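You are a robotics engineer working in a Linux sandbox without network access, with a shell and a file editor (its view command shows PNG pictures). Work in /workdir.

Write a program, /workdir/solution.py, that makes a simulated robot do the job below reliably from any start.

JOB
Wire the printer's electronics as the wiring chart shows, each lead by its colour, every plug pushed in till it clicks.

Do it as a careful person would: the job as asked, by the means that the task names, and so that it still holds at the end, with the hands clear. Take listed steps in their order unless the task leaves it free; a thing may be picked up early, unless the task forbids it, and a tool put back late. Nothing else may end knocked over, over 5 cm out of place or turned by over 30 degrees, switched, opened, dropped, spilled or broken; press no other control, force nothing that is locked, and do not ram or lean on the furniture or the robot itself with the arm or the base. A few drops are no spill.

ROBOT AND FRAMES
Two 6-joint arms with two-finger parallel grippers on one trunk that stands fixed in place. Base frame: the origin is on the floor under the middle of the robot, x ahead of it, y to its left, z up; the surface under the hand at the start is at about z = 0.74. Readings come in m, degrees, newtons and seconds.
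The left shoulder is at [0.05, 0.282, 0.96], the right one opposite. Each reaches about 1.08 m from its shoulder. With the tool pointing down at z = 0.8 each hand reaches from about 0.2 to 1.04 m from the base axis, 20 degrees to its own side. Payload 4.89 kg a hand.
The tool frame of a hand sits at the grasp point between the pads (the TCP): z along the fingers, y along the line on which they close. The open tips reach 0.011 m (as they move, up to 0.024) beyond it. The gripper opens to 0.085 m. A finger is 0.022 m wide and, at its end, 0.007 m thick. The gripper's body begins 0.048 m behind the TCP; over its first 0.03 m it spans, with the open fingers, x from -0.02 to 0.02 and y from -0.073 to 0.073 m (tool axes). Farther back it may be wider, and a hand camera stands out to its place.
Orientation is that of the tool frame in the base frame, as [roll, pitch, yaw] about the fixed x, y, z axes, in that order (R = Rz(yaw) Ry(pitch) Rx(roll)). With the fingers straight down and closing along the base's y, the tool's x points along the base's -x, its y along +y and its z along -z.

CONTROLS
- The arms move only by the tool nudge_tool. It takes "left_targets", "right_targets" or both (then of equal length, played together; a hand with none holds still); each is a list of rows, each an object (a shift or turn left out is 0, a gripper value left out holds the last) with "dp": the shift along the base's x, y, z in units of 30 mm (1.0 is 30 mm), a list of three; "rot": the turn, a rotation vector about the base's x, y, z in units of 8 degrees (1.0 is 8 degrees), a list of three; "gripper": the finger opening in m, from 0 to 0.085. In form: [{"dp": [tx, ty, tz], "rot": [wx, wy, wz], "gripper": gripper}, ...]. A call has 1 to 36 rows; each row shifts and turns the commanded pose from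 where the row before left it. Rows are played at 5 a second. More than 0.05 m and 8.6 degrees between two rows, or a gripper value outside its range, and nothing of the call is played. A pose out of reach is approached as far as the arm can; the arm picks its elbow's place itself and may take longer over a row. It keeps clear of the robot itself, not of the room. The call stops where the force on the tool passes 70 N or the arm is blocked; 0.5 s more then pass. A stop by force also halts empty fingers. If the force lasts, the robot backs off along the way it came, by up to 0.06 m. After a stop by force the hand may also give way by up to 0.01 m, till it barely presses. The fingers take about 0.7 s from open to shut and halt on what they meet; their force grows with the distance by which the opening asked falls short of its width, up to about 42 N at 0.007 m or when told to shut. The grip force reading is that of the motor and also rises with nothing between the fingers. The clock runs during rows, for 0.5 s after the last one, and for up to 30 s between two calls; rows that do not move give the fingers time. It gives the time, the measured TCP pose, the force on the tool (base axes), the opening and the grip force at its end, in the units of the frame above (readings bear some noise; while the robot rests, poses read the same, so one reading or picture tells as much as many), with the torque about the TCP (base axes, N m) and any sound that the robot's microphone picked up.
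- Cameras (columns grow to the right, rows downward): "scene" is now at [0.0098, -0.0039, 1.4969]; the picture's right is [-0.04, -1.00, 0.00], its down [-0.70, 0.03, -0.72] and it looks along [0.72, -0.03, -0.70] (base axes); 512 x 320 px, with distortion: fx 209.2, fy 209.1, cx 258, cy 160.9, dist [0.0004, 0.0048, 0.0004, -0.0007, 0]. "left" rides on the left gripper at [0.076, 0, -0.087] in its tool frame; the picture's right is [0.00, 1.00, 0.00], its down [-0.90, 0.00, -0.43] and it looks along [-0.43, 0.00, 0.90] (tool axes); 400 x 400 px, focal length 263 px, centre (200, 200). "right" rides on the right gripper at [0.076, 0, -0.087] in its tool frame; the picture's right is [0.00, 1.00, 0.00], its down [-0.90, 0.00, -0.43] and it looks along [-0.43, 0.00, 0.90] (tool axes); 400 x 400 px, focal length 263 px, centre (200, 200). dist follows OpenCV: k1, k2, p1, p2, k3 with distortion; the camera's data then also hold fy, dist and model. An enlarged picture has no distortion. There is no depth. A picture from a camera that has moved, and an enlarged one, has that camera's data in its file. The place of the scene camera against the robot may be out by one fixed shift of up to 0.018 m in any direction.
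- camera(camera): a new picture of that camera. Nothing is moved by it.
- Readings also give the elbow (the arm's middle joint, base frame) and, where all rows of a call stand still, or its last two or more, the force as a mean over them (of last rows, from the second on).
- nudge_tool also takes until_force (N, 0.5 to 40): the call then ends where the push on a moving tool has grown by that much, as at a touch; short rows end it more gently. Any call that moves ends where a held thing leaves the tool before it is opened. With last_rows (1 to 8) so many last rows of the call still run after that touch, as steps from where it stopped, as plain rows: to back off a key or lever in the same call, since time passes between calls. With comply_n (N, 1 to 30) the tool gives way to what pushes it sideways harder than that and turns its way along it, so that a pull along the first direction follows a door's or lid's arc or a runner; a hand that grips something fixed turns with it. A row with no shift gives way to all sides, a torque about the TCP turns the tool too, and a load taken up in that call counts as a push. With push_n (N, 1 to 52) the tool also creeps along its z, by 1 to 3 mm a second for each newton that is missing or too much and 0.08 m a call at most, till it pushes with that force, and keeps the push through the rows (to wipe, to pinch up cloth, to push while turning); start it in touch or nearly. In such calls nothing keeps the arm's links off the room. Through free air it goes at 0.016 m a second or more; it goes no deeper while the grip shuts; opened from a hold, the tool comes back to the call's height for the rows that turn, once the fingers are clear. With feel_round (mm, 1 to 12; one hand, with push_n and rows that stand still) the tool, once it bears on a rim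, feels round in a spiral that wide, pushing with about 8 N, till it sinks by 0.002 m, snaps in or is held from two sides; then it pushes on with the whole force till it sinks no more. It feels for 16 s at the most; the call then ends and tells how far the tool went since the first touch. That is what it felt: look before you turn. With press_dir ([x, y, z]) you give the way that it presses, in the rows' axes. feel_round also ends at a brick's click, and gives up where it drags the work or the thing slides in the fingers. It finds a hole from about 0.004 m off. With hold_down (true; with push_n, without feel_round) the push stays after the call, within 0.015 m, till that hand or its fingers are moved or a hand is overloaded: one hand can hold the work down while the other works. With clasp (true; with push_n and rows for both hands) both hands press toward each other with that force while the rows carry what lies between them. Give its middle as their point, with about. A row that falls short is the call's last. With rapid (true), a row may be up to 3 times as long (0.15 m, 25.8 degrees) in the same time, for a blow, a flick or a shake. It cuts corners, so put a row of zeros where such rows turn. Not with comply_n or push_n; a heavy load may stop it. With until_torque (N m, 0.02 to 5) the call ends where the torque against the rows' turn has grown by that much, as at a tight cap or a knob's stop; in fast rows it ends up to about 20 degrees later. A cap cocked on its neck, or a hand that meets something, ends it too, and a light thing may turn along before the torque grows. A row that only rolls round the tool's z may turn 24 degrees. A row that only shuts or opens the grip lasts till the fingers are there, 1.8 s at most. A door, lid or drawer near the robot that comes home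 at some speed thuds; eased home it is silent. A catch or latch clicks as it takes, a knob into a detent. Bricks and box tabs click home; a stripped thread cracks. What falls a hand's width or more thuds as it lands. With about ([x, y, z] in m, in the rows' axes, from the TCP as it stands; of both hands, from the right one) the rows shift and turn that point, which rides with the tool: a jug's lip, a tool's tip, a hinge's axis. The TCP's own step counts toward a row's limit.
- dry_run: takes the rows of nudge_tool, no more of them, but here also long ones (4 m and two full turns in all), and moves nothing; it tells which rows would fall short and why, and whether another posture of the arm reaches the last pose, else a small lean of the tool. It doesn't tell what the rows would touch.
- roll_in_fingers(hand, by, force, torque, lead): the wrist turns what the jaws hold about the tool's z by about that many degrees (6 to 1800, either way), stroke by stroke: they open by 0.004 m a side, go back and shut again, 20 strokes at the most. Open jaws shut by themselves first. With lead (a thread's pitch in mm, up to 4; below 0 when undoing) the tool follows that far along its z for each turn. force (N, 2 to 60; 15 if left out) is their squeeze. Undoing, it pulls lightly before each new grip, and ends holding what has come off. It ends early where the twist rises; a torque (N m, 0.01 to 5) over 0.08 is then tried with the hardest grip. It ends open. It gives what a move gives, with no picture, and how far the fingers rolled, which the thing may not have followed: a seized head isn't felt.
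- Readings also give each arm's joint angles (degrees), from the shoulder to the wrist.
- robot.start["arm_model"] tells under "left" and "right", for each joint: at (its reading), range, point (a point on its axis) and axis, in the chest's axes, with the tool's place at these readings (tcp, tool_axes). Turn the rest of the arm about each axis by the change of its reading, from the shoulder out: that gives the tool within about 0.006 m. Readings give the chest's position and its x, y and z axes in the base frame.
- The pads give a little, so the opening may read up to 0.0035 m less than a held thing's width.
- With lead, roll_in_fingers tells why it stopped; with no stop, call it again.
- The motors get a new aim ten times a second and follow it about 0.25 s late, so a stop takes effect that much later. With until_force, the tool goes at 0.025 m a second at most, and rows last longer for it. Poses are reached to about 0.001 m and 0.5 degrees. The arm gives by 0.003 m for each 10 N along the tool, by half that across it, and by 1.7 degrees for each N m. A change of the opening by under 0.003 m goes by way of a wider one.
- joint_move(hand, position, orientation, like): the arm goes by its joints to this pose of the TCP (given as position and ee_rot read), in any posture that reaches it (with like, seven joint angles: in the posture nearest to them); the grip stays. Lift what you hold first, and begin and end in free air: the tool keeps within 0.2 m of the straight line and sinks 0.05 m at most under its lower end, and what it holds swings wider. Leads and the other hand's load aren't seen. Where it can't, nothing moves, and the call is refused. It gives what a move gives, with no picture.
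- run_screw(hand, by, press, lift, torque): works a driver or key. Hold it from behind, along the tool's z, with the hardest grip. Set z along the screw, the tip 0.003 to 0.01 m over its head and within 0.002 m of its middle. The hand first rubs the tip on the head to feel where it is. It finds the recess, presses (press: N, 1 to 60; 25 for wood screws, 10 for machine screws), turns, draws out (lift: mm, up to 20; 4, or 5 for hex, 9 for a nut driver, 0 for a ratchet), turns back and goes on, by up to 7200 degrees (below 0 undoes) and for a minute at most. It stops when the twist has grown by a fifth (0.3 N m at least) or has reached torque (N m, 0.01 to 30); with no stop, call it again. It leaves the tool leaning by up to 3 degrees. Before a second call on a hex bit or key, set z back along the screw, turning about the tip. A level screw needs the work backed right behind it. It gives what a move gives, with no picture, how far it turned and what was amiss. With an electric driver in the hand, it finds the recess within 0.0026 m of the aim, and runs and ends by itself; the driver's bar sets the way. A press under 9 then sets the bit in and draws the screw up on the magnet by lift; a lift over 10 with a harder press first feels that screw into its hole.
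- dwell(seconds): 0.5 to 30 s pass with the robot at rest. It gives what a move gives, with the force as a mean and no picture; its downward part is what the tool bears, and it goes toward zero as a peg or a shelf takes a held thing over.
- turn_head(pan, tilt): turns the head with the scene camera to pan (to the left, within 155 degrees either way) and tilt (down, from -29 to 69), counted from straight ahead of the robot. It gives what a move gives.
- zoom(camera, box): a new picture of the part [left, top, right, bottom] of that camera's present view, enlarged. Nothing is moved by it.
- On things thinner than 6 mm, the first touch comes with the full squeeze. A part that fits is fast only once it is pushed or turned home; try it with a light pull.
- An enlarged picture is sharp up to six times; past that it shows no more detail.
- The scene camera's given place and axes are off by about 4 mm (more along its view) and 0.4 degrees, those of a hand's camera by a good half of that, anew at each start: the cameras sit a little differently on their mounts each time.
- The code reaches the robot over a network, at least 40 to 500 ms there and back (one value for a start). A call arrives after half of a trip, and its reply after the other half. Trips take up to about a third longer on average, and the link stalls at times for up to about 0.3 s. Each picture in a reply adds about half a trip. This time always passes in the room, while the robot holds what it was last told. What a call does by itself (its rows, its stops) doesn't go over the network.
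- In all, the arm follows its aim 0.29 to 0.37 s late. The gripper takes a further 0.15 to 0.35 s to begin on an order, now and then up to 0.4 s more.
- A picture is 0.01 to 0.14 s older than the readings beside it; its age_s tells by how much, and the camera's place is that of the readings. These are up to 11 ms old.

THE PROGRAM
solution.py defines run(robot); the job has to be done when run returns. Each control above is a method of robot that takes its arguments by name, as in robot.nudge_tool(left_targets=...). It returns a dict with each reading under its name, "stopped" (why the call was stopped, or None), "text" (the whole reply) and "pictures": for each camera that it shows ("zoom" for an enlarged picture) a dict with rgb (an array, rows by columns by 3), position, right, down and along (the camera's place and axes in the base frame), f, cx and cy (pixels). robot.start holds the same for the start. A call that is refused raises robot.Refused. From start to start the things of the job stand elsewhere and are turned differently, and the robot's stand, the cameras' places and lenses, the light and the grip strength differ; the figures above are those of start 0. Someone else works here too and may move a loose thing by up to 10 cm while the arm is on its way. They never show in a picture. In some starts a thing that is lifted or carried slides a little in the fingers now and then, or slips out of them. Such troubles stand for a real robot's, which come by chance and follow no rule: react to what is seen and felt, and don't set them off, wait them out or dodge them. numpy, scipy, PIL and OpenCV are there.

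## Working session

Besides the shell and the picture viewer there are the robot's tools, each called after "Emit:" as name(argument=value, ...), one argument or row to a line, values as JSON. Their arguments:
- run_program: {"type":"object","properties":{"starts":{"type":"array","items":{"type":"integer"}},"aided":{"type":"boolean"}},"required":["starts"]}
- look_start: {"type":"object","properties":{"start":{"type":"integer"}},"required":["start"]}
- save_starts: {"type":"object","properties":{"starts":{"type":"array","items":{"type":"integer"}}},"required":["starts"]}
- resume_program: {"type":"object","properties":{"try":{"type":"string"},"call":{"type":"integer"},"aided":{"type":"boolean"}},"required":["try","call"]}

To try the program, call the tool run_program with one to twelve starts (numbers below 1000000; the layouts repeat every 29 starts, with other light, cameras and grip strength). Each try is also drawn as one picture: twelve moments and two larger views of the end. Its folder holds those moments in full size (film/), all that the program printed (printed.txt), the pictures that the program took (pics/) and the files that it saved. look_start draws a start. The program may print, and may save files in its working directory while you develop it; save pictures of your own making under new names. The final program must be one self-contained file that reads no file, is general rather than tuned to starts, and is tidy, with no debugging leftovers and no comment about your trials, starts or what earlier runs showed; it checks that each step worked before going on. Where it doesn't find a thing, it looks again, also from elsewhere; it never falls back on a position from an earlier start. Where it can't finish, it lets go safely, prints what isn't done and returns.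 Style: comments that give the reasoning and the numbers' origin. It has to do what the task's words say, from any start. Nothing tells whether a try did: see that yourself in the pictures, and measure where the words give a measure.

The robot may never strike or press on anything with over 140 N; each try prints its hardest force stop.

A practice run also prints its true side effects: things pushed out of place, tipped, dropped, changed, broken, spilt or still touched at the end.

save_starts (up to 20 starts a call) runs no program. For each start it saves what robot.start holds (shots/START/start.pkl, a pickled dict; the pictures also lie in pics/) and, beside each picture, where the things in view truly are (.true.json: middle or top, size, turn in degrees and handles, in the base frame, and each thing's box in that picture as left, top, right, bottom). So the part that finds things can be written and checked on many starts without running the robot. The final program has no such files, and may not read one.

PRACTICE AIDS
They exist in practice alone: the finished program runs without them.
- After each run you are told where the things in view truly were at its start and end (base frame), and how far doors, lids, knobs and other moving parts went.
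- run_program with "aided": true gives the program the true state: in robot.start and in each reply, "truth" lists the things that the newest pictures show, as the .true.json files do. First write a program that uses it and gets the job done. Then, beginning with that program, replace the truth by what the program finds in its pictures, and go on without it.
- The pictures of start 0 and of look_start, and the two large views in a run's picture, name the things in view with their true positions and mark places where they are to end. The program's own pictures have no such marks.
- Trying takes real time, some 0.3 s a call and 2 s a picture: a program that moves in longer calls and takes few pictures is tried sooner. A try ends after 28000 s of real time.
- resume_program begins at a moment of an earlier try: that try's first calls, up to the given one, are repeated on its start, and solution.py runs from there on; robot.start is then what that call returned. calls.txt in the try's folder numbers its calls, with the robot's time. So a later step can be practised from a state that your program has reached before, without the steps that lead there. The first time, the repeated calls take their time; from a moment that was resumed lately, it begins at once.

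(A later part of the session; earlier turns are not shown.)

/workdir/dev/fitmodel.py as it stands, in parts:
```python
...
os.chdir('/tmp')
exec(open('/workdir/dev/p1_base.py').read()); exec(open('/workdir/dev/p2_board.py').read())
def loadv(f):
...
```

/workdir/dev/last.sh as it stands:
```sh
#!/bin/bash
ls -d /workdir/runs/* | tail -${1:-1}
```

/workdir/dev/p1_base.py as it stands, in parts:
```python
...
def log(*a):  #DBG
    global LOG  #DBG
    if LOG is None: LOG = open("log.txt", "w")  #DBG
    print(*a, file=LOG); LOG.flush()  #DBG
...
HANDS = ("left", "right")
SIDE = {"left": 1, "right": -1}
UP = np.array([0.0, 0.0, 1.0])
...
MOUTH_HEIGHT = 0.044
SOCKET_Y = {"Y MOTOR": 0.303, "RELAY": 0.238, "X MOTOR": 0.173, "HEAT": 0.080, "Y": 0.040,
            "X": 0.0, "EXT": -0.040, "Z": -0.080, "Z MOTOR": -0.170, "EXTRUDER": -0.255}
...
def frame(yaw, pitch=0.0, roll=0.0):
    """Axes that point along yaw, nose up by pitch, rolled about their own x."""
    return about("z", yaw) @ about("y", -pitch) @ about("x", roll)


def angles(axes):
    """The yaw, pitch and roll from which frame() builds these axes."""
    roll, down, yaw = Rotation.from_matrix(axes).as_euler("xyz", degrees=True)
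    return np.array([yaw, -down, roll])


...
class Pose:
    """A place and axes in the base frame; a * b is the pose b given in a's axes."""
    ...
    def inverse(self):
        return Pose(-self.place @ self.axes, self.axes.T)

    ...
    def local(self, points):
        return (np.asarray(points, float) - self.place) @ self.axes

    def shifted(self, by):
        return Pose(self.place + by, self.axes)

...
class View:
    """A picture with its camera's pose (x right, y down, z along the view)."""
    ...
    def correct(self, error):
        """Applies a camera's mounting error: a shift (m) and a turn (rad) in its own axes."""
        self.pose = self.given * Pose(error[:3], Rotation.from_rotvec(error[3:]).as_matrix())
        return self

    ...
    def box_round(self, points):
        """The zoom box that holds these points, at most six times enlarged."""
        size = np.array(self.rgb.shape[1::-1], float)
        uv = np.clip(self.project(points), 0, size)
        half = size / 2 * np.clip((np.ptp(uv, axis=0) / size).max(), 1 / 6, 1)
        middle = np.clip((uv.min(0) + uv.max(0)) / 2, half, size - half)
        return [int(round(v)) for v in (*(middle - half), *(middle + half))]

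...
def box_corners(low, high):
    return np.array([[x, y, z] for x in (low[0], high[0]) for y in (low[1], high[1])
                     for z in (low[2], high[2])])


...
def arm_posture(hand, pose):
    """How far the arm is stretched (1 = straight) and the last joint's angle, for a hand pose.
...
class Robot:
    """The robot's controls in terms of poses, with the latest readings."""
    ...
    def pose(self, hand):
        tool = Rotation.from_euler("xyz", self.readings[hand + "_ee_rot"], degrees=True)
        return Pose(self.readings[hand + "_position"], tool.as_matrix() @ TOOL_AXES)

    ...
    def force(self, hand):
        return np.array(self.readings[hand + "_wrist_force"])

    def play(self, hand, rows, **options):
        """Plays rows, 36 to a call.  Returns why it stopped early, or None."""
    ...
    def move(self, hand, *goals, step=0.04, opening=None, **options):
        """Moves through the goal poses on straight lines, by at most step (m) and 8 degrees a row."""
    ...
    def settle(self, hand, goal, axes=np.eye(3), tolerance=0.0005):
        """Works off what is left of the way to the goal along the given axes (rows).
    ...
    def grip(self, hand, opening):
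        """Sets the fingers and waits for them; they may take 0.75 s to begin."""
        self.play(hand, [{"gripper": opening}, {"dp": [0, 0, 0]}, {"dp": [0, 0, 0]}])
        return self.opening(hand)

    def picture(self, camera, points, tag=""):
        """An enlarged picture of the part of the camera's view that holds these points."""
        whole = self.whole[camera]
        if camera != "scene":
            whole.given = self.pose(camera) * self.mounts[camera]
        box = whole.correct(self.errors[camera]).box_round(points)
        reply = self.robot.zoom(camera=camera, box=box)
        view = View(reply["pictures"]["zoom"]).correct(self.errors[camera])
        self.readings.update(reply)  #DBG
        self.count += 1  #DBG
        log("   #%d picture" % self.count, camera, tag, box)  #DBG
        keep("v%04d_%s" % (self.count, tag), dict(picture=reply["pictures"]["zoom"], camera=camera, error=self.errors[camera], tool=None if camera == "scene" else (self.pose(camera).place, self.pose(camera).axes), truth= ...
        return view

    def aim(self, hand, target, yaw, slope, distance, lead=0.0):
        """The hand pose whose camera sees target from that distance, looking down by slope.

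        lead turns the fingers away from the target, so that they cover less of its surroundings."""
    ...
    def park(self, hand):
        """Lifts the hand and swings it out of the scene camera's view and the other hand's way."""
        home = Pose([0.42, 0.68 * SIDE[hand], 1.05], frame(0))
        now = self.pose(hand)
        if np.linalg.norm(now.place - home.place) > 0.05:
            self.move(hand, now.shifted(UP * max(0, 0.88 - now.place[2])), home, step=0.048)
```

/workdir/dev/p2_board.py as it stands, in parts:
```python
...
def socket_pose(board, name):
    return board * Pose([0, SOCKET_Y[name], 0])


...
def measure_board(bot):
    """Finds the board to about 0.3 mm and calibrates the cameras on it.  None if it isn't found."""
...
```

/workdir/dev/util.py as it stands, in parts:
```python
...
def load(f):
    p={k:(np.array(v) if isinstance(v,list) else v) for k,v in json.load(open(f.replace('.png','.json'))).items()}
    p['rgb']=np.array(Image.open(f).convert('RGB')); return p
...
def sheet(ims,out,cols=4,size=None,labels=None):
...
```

View /workdir/pics/z.png

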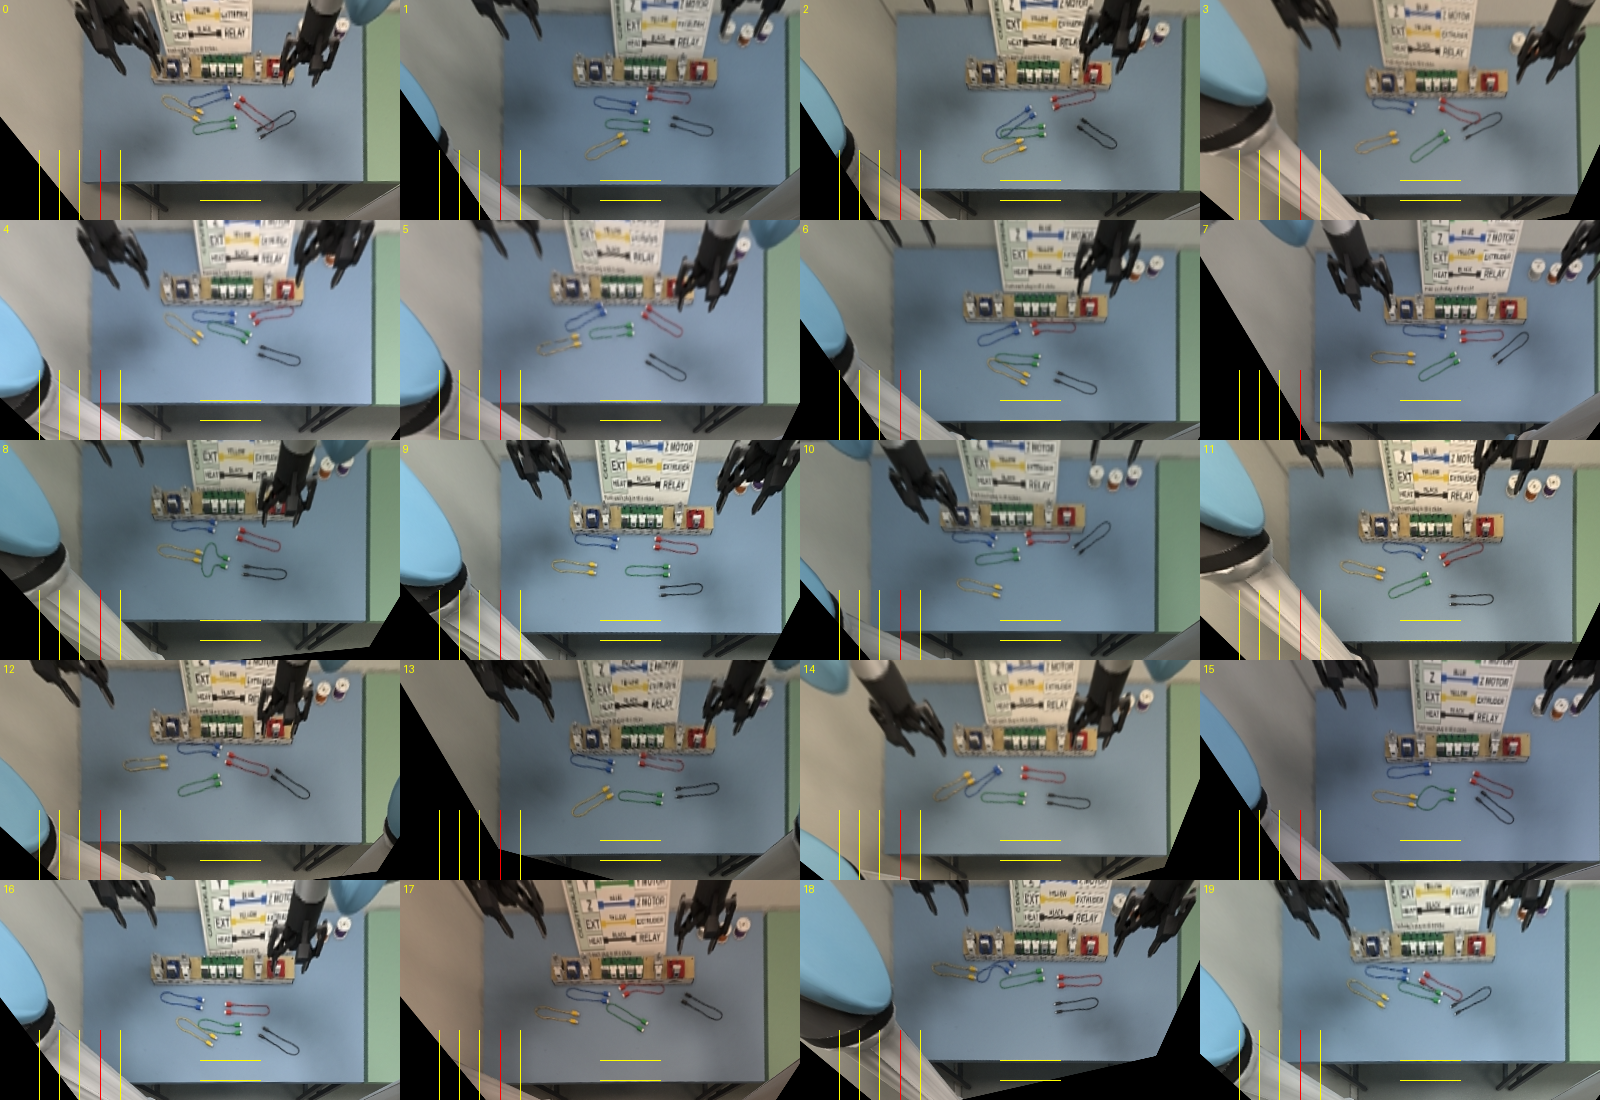

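```bash
cd /workdir/dev; python3 - <<'EOF'
s=open('p1_base.py').read()
s=s.replace('"Y MOTOR": 0.303, "RELAY": 0.238, "X MOTOR": 0.173','"Y MOTOR": 0.300, "RELAY": 0.235, "X MOTOR": 0.170')
s=s.replace('home = Pose([0.42, 0.68 * SIDE[hand], 1.05], frame(0))','home = Pose([0.50, 0.40 * SIDE[hand], 1.16], frame(0))')
old=s[s.index('        box = whole.correct(self.errors[camera]).box_round(points)'):s.index('        self.readings.update(reply)  #DBG')]
new='''        box = whole.correct(self.errors[camera]).box_round(points)
        for _ in range(4):
            # A picture is older than the place given with it, so it counts only if the hand stood still.
            reply = self.robot.zoom(camera=camera, box=box)
            view = View(reply["pictures"]["zoom"]).correct(self.errors[camera])
            if camera == "scene" or np.linalg.norm(view.given.place - whole.given.place) < 0.00035:
                break
            self.count += 1; log("   #%d moving" % self.count, (view.given.place - whole.given.place) * 1000)  #DBG
            self.readings.update(self.robot.dwell(seconds=0.5))
            self.count += 1  #DBG
            whole.given = self.pose(camera) * self.mounts[camera]
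'''
s=s.replace(old,new)
open('p1_base.py','w').write(s)
EOF
cat > exp7.py <<'EOF'
TIP={"red":0.008,"green":0.008,"blue":0.008,"yellow":0.011,"black":0.0095}
def true_plugs(truth,colour):
    out=[]
    for t in (truth["things"] if isinstance(truth,dict) else truth):
        if t["name"]==colour+" plug":
            p=Pose(t["centre"],frame(t["yaw"]+90)); out.append(p.shifted(p.axes[:,0]*(0.005-TIP[colour]/2)))
    return out
def grasp_pose(plug,tilt):
    return plug*Pose([-0.002,0,-0.0052+0.011*abs(np.sin(np.radians(tilt)))],frame(0,tilt))*Pose([0,0,0.0242])
def run(robot):
    bot=Robot(robot)
    T=robot.start["truth"]
    for h in HANDS: bot.park(h)
    board=measure_board(bot)
    # gripper outline
    P=Pose([0.6,0.1,0.92],frame(-90))
    bot.move("left",P,opening=0.016)
    bot.move("right",bot.aim("right",P.at([0,0,0.03]),90,5,0.35))
    for g in (0.016,0.028):
        bot.grip("left",g); log("grip pose",bot.pose("left"))
        bot.picture("right",P.at(box_corners([0,-.08,-.03],[0,.08,.12])),"gripper")
    P=Pose([0.6,0.1,0.92],frame(0)); bot.move("left",P)
    bot.picture("right",P.at(box_corners([-.1,0,-.03],[0.06,0,.15])),"gripper")
    bot.park("right")
    for colour,h,name,k in (("blue","right","Z",0),("yellow","left","EXT",1),("black","left","HEAT",1)):
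        plug=true_plugs(T,colour)[k]
        log("PLUG",colour,plug)
        G=grasp_pose(plug,20)
        log(arm_posture(h,G))
        bot.move(h,bot.aim(h,plug.place,plug.yaw,80,0.22,-15),opening=0.028)
        bot.picture(h,plug.at(box_corners([-.06,-.06,0],[.06,.06,0])),"over")
        bot.move(h,G.shifted(UP*0.04))
        bot.picture(h,plug.at(box_corners([-.03,-.03,0],[.03,.03,0])),"pre")
        bot.move(h,G.shifted(UP*0.003),step=0.015); bot.settle(h,G)
        bot.grip(h,0)
        held=bot.pose(h).inverse()*plug
        held=Pose([held.place[0],0,held.place[2]],frame(0,-20))
        near=lambda:(bot.pose(h)*held).at(box_corners([-.025,-.012,-.01],[.025,.012,.01]))
        bot.picture(h,near(),"closed")
        bot.move(h,bot.pose(h).shifted(UP*0.06),step=0.02)
        bot.picture(h,near(),"lifted")
        S=socket_pose(board,name); L=0.012+TIP[colour]
        at=lambda x,y=0,z=0,pitch=0,yaw=0:S*Pose([x,y,z],frame(yaw,pitch))*Pose([-L,0,0])*held.inverse()
        tip=lambda:np.round(S.local((bot.pose(h)*held).at([L,0,0]))*1000,1)
        bot.move(h,at(-0.05,0,0.02),at(-0.012),step=0.025)
        bot.picture(h,near(),"front")
        for pitch,yaw in ((0,0),(5,0),(-5,0),(10,0),(-10,0),(0,5)):
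            bot.move(h,at(-0.003,pitch=pitch,yaw=yaw)); bot.settle(h,at(-0.003,pitch=pitch,yaw=yaw))
            t0=tip(); bot.sounds=[]
            if pitch==0 and yaw==0:
                for i in range(11):
                    bot.play(h,[{"dp":list(S.axes[:,0]*0.002/0.03)}]+[{"dp":[0,0,0]}]*2)
                    log("PUSH",tip(),bot.force(h),bot.sounds)
                    if bot.force(h)[0]<-22: break
                bot.picture(h,near(),"in")
            else:
                bot.play(h,[{"dp":list(S.axes[:,0]*0.002/0.03)}]*14,until_force=20)
            log("RESULT",colour,pitch,yaw,t0,tip(),angles(bot.pose(h).axes).round(1),bot.force(h),bot.sounds)
            bot.play(h,[{"dp":list(-S.axes[:,0]*0.002/0.03)}]*13,until_force=35)
            log("  out",tip(),bot.force(h),bot.sounds)
        bot.picture(h,near(),"after")
        bot.move(h,at(-0.003)); bot.settle(h,at(-0.003))
        bot.play(h,[{"dp":list(S.axes[:,0]*0.002/0.03)}]*14,until_force=20)
        log("FINAL",tip(),bot.force(h),bot.sounds)
        bot.grip(h,0.024)
        bot.move(h,bot.pose(h).shifted(UP*0.05),step=0.02)
        bot.picture(h,S.at(box_corners([-.04,-.02,-.01],[.01,.02,.01])),"seated")
        bot.park(h)
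    bot.picture("scene",board.at(box_corners([-0.35,-0.35,-0.04],[0.02,0.35,-0.04])),"survey")
EOF
cat p1_base.py p2_board.py exp7.py > ../solution.py
```

```text
(no output)
```

Emit:
run_program(
  starts=[0],
  aided=true,
)

```text
start 0: the program ran to its end; ended at 473 s after 389 calls; force stops 0; side effects: none; picture: runs/011_start0/film.png
truly, at the start (base frame, m): red lead middle [0.708, -0.095, 0.743]; red plug middle [0.76, 0.007, 0.746], turned -37.0 degrees; red plug middle [0.792, -0.016, 0.746], turned -37.0 degrees; green lead middle [0.658, 0.145, 0.743]; green plug middle [0.657, 0.03, 0.746], turned -171.0 degrees; green plug middle [0.696, 0.037, 0.746], turned -171.0 degrees; blue lead middle [0.796, 0.171, 0.743]; blue plug middle [0.809, 0.057, 0.746], turned -164.0 degrees; blue plug middle [0.847, 0.068, 0.746], turned -164.0 degrees; yellow lead middle [0.766, 0.307, 0.743]; yellow plug middle [0.697, 0.214, 0.746], turned 153.0 degrees; yellow plug middle [0.732, 0.196, 0.746], turned 154.0 degrees; black lead middle [0.685, -0.206, 0.744]; black plug middle [0.61, -0.117, 0.746], turned 30.0 degrees; black plug middle [0.645, -0.099, 0.746], turned 28.0 degrees
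truly, at the end (base frame, m): red lead middle [0.696, -0.077, 0.743]; red plug middle [0.764, 0.013, 0.746], turned -50.0 degrees; red plug middle [0.794, -0.013, 0.746], turned -44.0 degrees; green lead middle [0.652, 0.144, 0.743]; green plug middle [0.657, 0.03, 0.746], turned -171.0 degrees; green plug middle [0.696, 0.037, 0.746], turned -168.0 degrees; blue lead middle [0.794, 0.167, 0.743]; blue plug middle [0.809, 0.056, 0.746], turned -162.0 degrees; blue plug middle [0.848, 0.064, 0.746], turned -163.0 degrees; yellow lead middle [0.813, 0.15, 0.753]; yellow plug middle [0.687, 0.189, 0.747], turned 112.0 degrees; yellow plug middle [0.864, 0.04, 0.784], turned -90.0 degrees; black lead middle [0.725, 0.047, 0.751]; black plug middle [0.571, -0.069, 0.746], turned 131.0 degrees; black plug middle [0.862, 0.16, 0.782], turned -89.0 degrees
```

```bash
cd /workdir/dev; d=$(./last.sh); grep -v '^   #' $d/log.txt | cut -c1-330; grep -c moving $d/log.txt; grep -E "leant|blocked|short" $d/log.txt | head; python3 -c "
from util import *
fs=[f for f in sorted(glob.glob('$d/v*.pkl')) if not f.endswith(('cal.pkl','board.pkl'))]
sheet([pickle.load(open(f,'rb'))['picture']['rgb'] for f in fs[3:-1]],'../pics/z.png',cols=8,size=250,labels=[f.split('/')[-1] for f in fs[3:]])"
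```

```text
spot_board (0.6392328143119812, [0.8800 0.0880 0.7840 | 0.0 -0.0 0.0])
fit_board [0.8825 0.0859 0.7840 | 0.2 -0.0 0.0] {'scene': 8, 'left': 0, 'right': 0} rms 0.1340557963918464 max 0.3258490217876681 {'scene': array([ 0.  , -0.94, -0.92,  0.04,  0.05, -0.05]), 'left': array([ 0.,  0., -0., -0.,  0., -0.]), 'right': array([ 0.,  0., -0.,  0.,  0.,  0.])}
fit_board [0.8746 0.0793 0.7842 | -0.0 -0.0 0.0] {'scene': 8, 'left': 11, 'right': 14} rms 0.856060127470871 max 3.535070449880823 {'scene': array([ 4.43,  2.56, -6.7 , -0.07,  0.16,  0.09]), 'left': array([-1.24, -1.44, -0.58,  0.04, -0.08,  0.35]), 'right': array([ 0.9 , -1.37, -0.94, -0.01,  0.12,  0.12])}
fit_board [0.8747 0.0791 0.7843 | 0.0 -0.0 0.0] {'scene': 8, 'left': 11, 'right': 15} rms 0.8723797136092938 max 2.642787595917151 {'scene': array([ 4.83,  2.44, -6.77, -0.06,  0.16,  0.06]), 'left': array([-1.59, -1.39, -0.69,  0.03, -0.04,  0.33]), 'right': array([ 0.49, -0.88, -0.83,  0.09,  0.15,  0.12])}
grip pose [0.5993 0.1004 0.9197 | -90.1 -0.0 0.0]
grip pose [0.5993 0.1004 0.9197 | -90.1 -0.0 0.0]
PLUG blue [0.8093 0.0560 0.7460 | -74.0 -0.0 0.0]
(np.float64(0.9844808075630823), np.float64(-102.21225075757565))
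PUSH [-1.7 -0.1 -0.3] [ 0.2 -0.3 -0.2] []
PUSH [ 0.3 -0.1 -0.2] [ 0.3 -0.2 -0.3] []
PUSH [ 2.2 -1.2 -0. ] [-0.1  0.1  0.5] []
PUSH [ 4.2 -1.  -0. ] [ 0.3 -0.8  0. ] []
PUSH [ 6.3 -0.1 -0.1] [-0.3  0.5 -0.6] []
PUSH [ 8.3 -1.1  0.2] [-0.1 -0.3  0.8] []
PUSH [10.7 -0.8 -0.4] [0.4 0.1 0.2] []
PUSH [12.8 -0.9 -0.6] [-0.6 -0.2 -1. ] []
PUSH [14.6 -0.9  0.6] [-0.3  0.1 -0.4] []
PUSH [16.7 -0.9 -0.5] [ 0.1 -0.1  0. ] []
PUSH [18.8 -1.2 -0.5] [-1.  -0.1 -0.4] []
RESULT blue 0 0 [-3.6 -0.1 -0.2] [18.8 -1.2 -0.5] [-0.2 19.9 -0.1] [-1.  -0.1 -0.4] []
  out [-6.9 -0.8  0.6] [ 0.4 -0.3  0.6] []
RESULT blue 5 0 [-2.9  0.7 -0.3] [25.5  0.9 -0.2] [ 0.3 24.9  0.2] [ 0.8 -1.   0. ] []
  out [-0.8  0.4 -0.2] [-0.9  0.   1.4] []
RESULT blue -5 0 [-2.8 -0.8  0.2] [25.7 -1.7 -0.4] [-0.2 15.2 -0. ] [ 0.7 -0.5 -0.1] []
  out [-0.3 -0.4  0.7] [0.  0.2 0.3] []
RESULT blue 10 0 [-2.6  0.5 -0.2] [25.6  1.5  0. ] [ 0.2 30.1  0.1] [ 0.2  0.7 -0.1] []
  out [-0.5  0.9  0.3] [-0.2  0.   0.3] []
RESULT blue -10 0 [-3.3 -0.  -0.1] [24.6 -0.2  0.3] [-0.   9.7  0. ] [ 0.5  0.2 -0.2] []
  out [-1.6  0.3  0.3] [-0.6 -0.2  0.4] []
RESULT blue 0 5 [-2.5 -0.5 -0.4] [24.7 -0.6 -1. ] [ 4.8 19.9 -0.4] [-0.4 -0.7 -0.4] []
  out [-0.7 -1.2 -0.1] [ 0.3 -0.3 -0.3] []
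FINAL [25.5  0.1 -0.2] [-0.3  0.2 -0.2] []
PLUG yellow [0.7322 0.1964 0.7460 | -116.0 -0.0 0.0]
(np.float64(0.7616296193466666), np.float64(-114.31820252067389))
PUSH [-0.8  0.2  0.1] [-0.1 -0.5  0. ] []
PUSH [ 1.4  0.2 -0.1] [-0.5 -0.6 -1.4] []
PUSH [ 2.4  0.4 -0. ] [-3.5  1.3 -2.5] []
PUSH [ 3.6  0.4 -0.1] [-4.3  1.  -3.1] []
PUSH [ 5.5  0.5 -0.3] [-4.8  3.4  0.2] []
PUSH [ 6.5  0.5 -0.2] [-8.5  1.3 -0.1] []
PUSH [ 9.   0.3 -0.3] [-9.2  2.6 -0.6] []
PUSH [10.7  0.4 -0.3] [-9.3  3.9 -0.1] [' snap']
PUSH [11.4  0.5 -0.3] [-10.5   2.4   0.1] [' snap']
PUSH [11.6  0.6 -0.4] [-19.4   4.2   2.4] [' snap']
PUSH [11.7  0.6 -0.4] [-23.4   5.1   1.6] [' snap']
RESULT yellow 0 0 [-3.2  0.4  0.2] [11.7  0.5 -0.4] [ 0.1 19.   0.4] [-22.8   5.8   2.5] [' snap']
  out [-7.4  1.   0.2] [-0.7 -0.7 -0.3] [' snap', ' pop']
RESULT yellow 5 0 [-2.6 -0.1 -0.3] [11.3  0.3  0.2] [-0.1 24.3  0.2] [-1.3  0.5  1.1] [' snap']
  out [-13.4  -0.5  -0.7] [-0.2 -0.4 -0.3] [' snap', ' pop']
RESULT yellow -5 0 [-3.1  0.2  0.4] [11.1  0.4 -0.5] [ 0.  14.6  0.2] [-2.6  0.5  0.4] [' snap']
  out [-14.3   0.2   0.3] [ 0.1  0.  -1. ] [' snap', ' pop']
RESULT yellow 10 0 [-3.1 -0.3 -0.3] [7.9 0.5 0.3] [ 0.  29.2  0.2] [-0.6  0.4  1.6] []
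  out [-17.6  -0.3  -0.8] [-0.7 -0.1  0.4] []
RESULT yellow -10 0 [-2.6 -0.3  0.5] [ 6.6  0.5 -0.4] [-0.1  9.4  0.3] [-1.  -0.8 -0.5] []
  out [-19.2  -1.4   0.1] [ 0.1 -0.6  0.1] []
RESULT yellow 0 5 [-2.9 -0.3 -0.3] [10.8  1.  -0.3] [ 4.6 19.5  0.5] [-2.1  1.4  0. ] [' snap']
  out [-15.2   0.1   0.2] [ 0.2  0.3 -0.7] [' snap', ' pop']
FINAL [11.6  0.3  0.1] [-1.1 -0.4  2.1] [' snap', ' pop', ' snap']
PLUG black [0.6449 -0.0988 0.7460 | 118.0 -0.0 0.0]
(np.float64(0.9352597331280399), np.float64(153.2273445493413))
PUSH [-1.5 -0.9 -0.6] [-0.3  0.4 -0.4] []
PUSH [ 0.5 -1.  -0.5] [0.5 0.5 0.1] []
PUSH [ 1.5 -1.  -0.4] [-0.7  0.3  0.4] []
PUSH [ 2.9  0.4 -0.3] [-5.   0.5  1.1] []
PUSH [ 4.1  0.3 -0.4] [-6.   3.4  1.8] []
PUSH [ 4.9  0.3 -0.3] [-8.2  3.2  1.1] []
PUSH [ 7.8  0.6 -0.3] [-6.7  3.8  0.2] []
PUSH [ 9.5  0.5 -0.4] [-8.   3.5  0.8] [' snap']
PUSH [ 9.9  0.4 -0.5] [-11.5   3.5   1.2] [' snap']
PUSH [10.1  0.6 -0.5] [-18.2   5.1   0.4] [' snap']
PUSH [10.3  0.6 -0.8] [-24.3   6.1   0.7] [' snap']
RESULT black 0 0 [-3.2  0.1 -0.2] [10.3  0.6 -0.8] [-0.1 18.7  0.2] [-24.3   6.1   0.7] [' snap']
  out [-8.4 -1.4 -0.1] [ 0.3 -0.3 -0.5] [' snap', ' pop']
RESULT black 5 0 [-2.7  0.7  0.2] [10.   0.6  0. ] [ 0.  24.6  0.5] [-1.4  2.5  1.5] [' snap']
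  out [-15.9   0.4  -0.6] [ 0.1 -0.3 -0.3] [' snap', ' pop']
RESULT black -5 0 [-2.5 -0.6  0.2] [10.3  0.5 -2.3] [-0.  14.5  0.1] [ 0.4  0.4 -2.7] [' snap']
  out [-14.9  -0.4  -0.5] [-0.3  0.  -0.4] [' snap', ' pop']
RESULT black 10 0 [-3.2  0.   0.2] [ 6.2  0.5 -2.5] [ 0.1 29.3  0.1] [-0.6 -0.1 -1.8] []
  out [-20.1  -0.8  -0.2] [-0.3  0.5 -0.4] []
RESULT black -10 0 [-3.2  0.5  0.4] [10.2  0.6 -2.3] [0.4 9.5 0.4] [-0.8 -0.4 -3.6] [' snap']
  out [-14.2   1.5  -0.6] [-0.7  0.  -0.3] [' snap', ' pop']
RESULT black 0 5 [-2.5  0.2  0.2] [10.3  1.   0.6] [ 4.9 19.8  0.8] [-1.6  1.9 -0.1] [' snap']
  out [-15.6  -0.4   0.8] [-0.4 -1.   0. ] [' snap', ' pop']
FINAL [10.4  0.5 -0.7] [-0.4 -0.3  2.1] [' snap', ' pop', ' snap']
94
```

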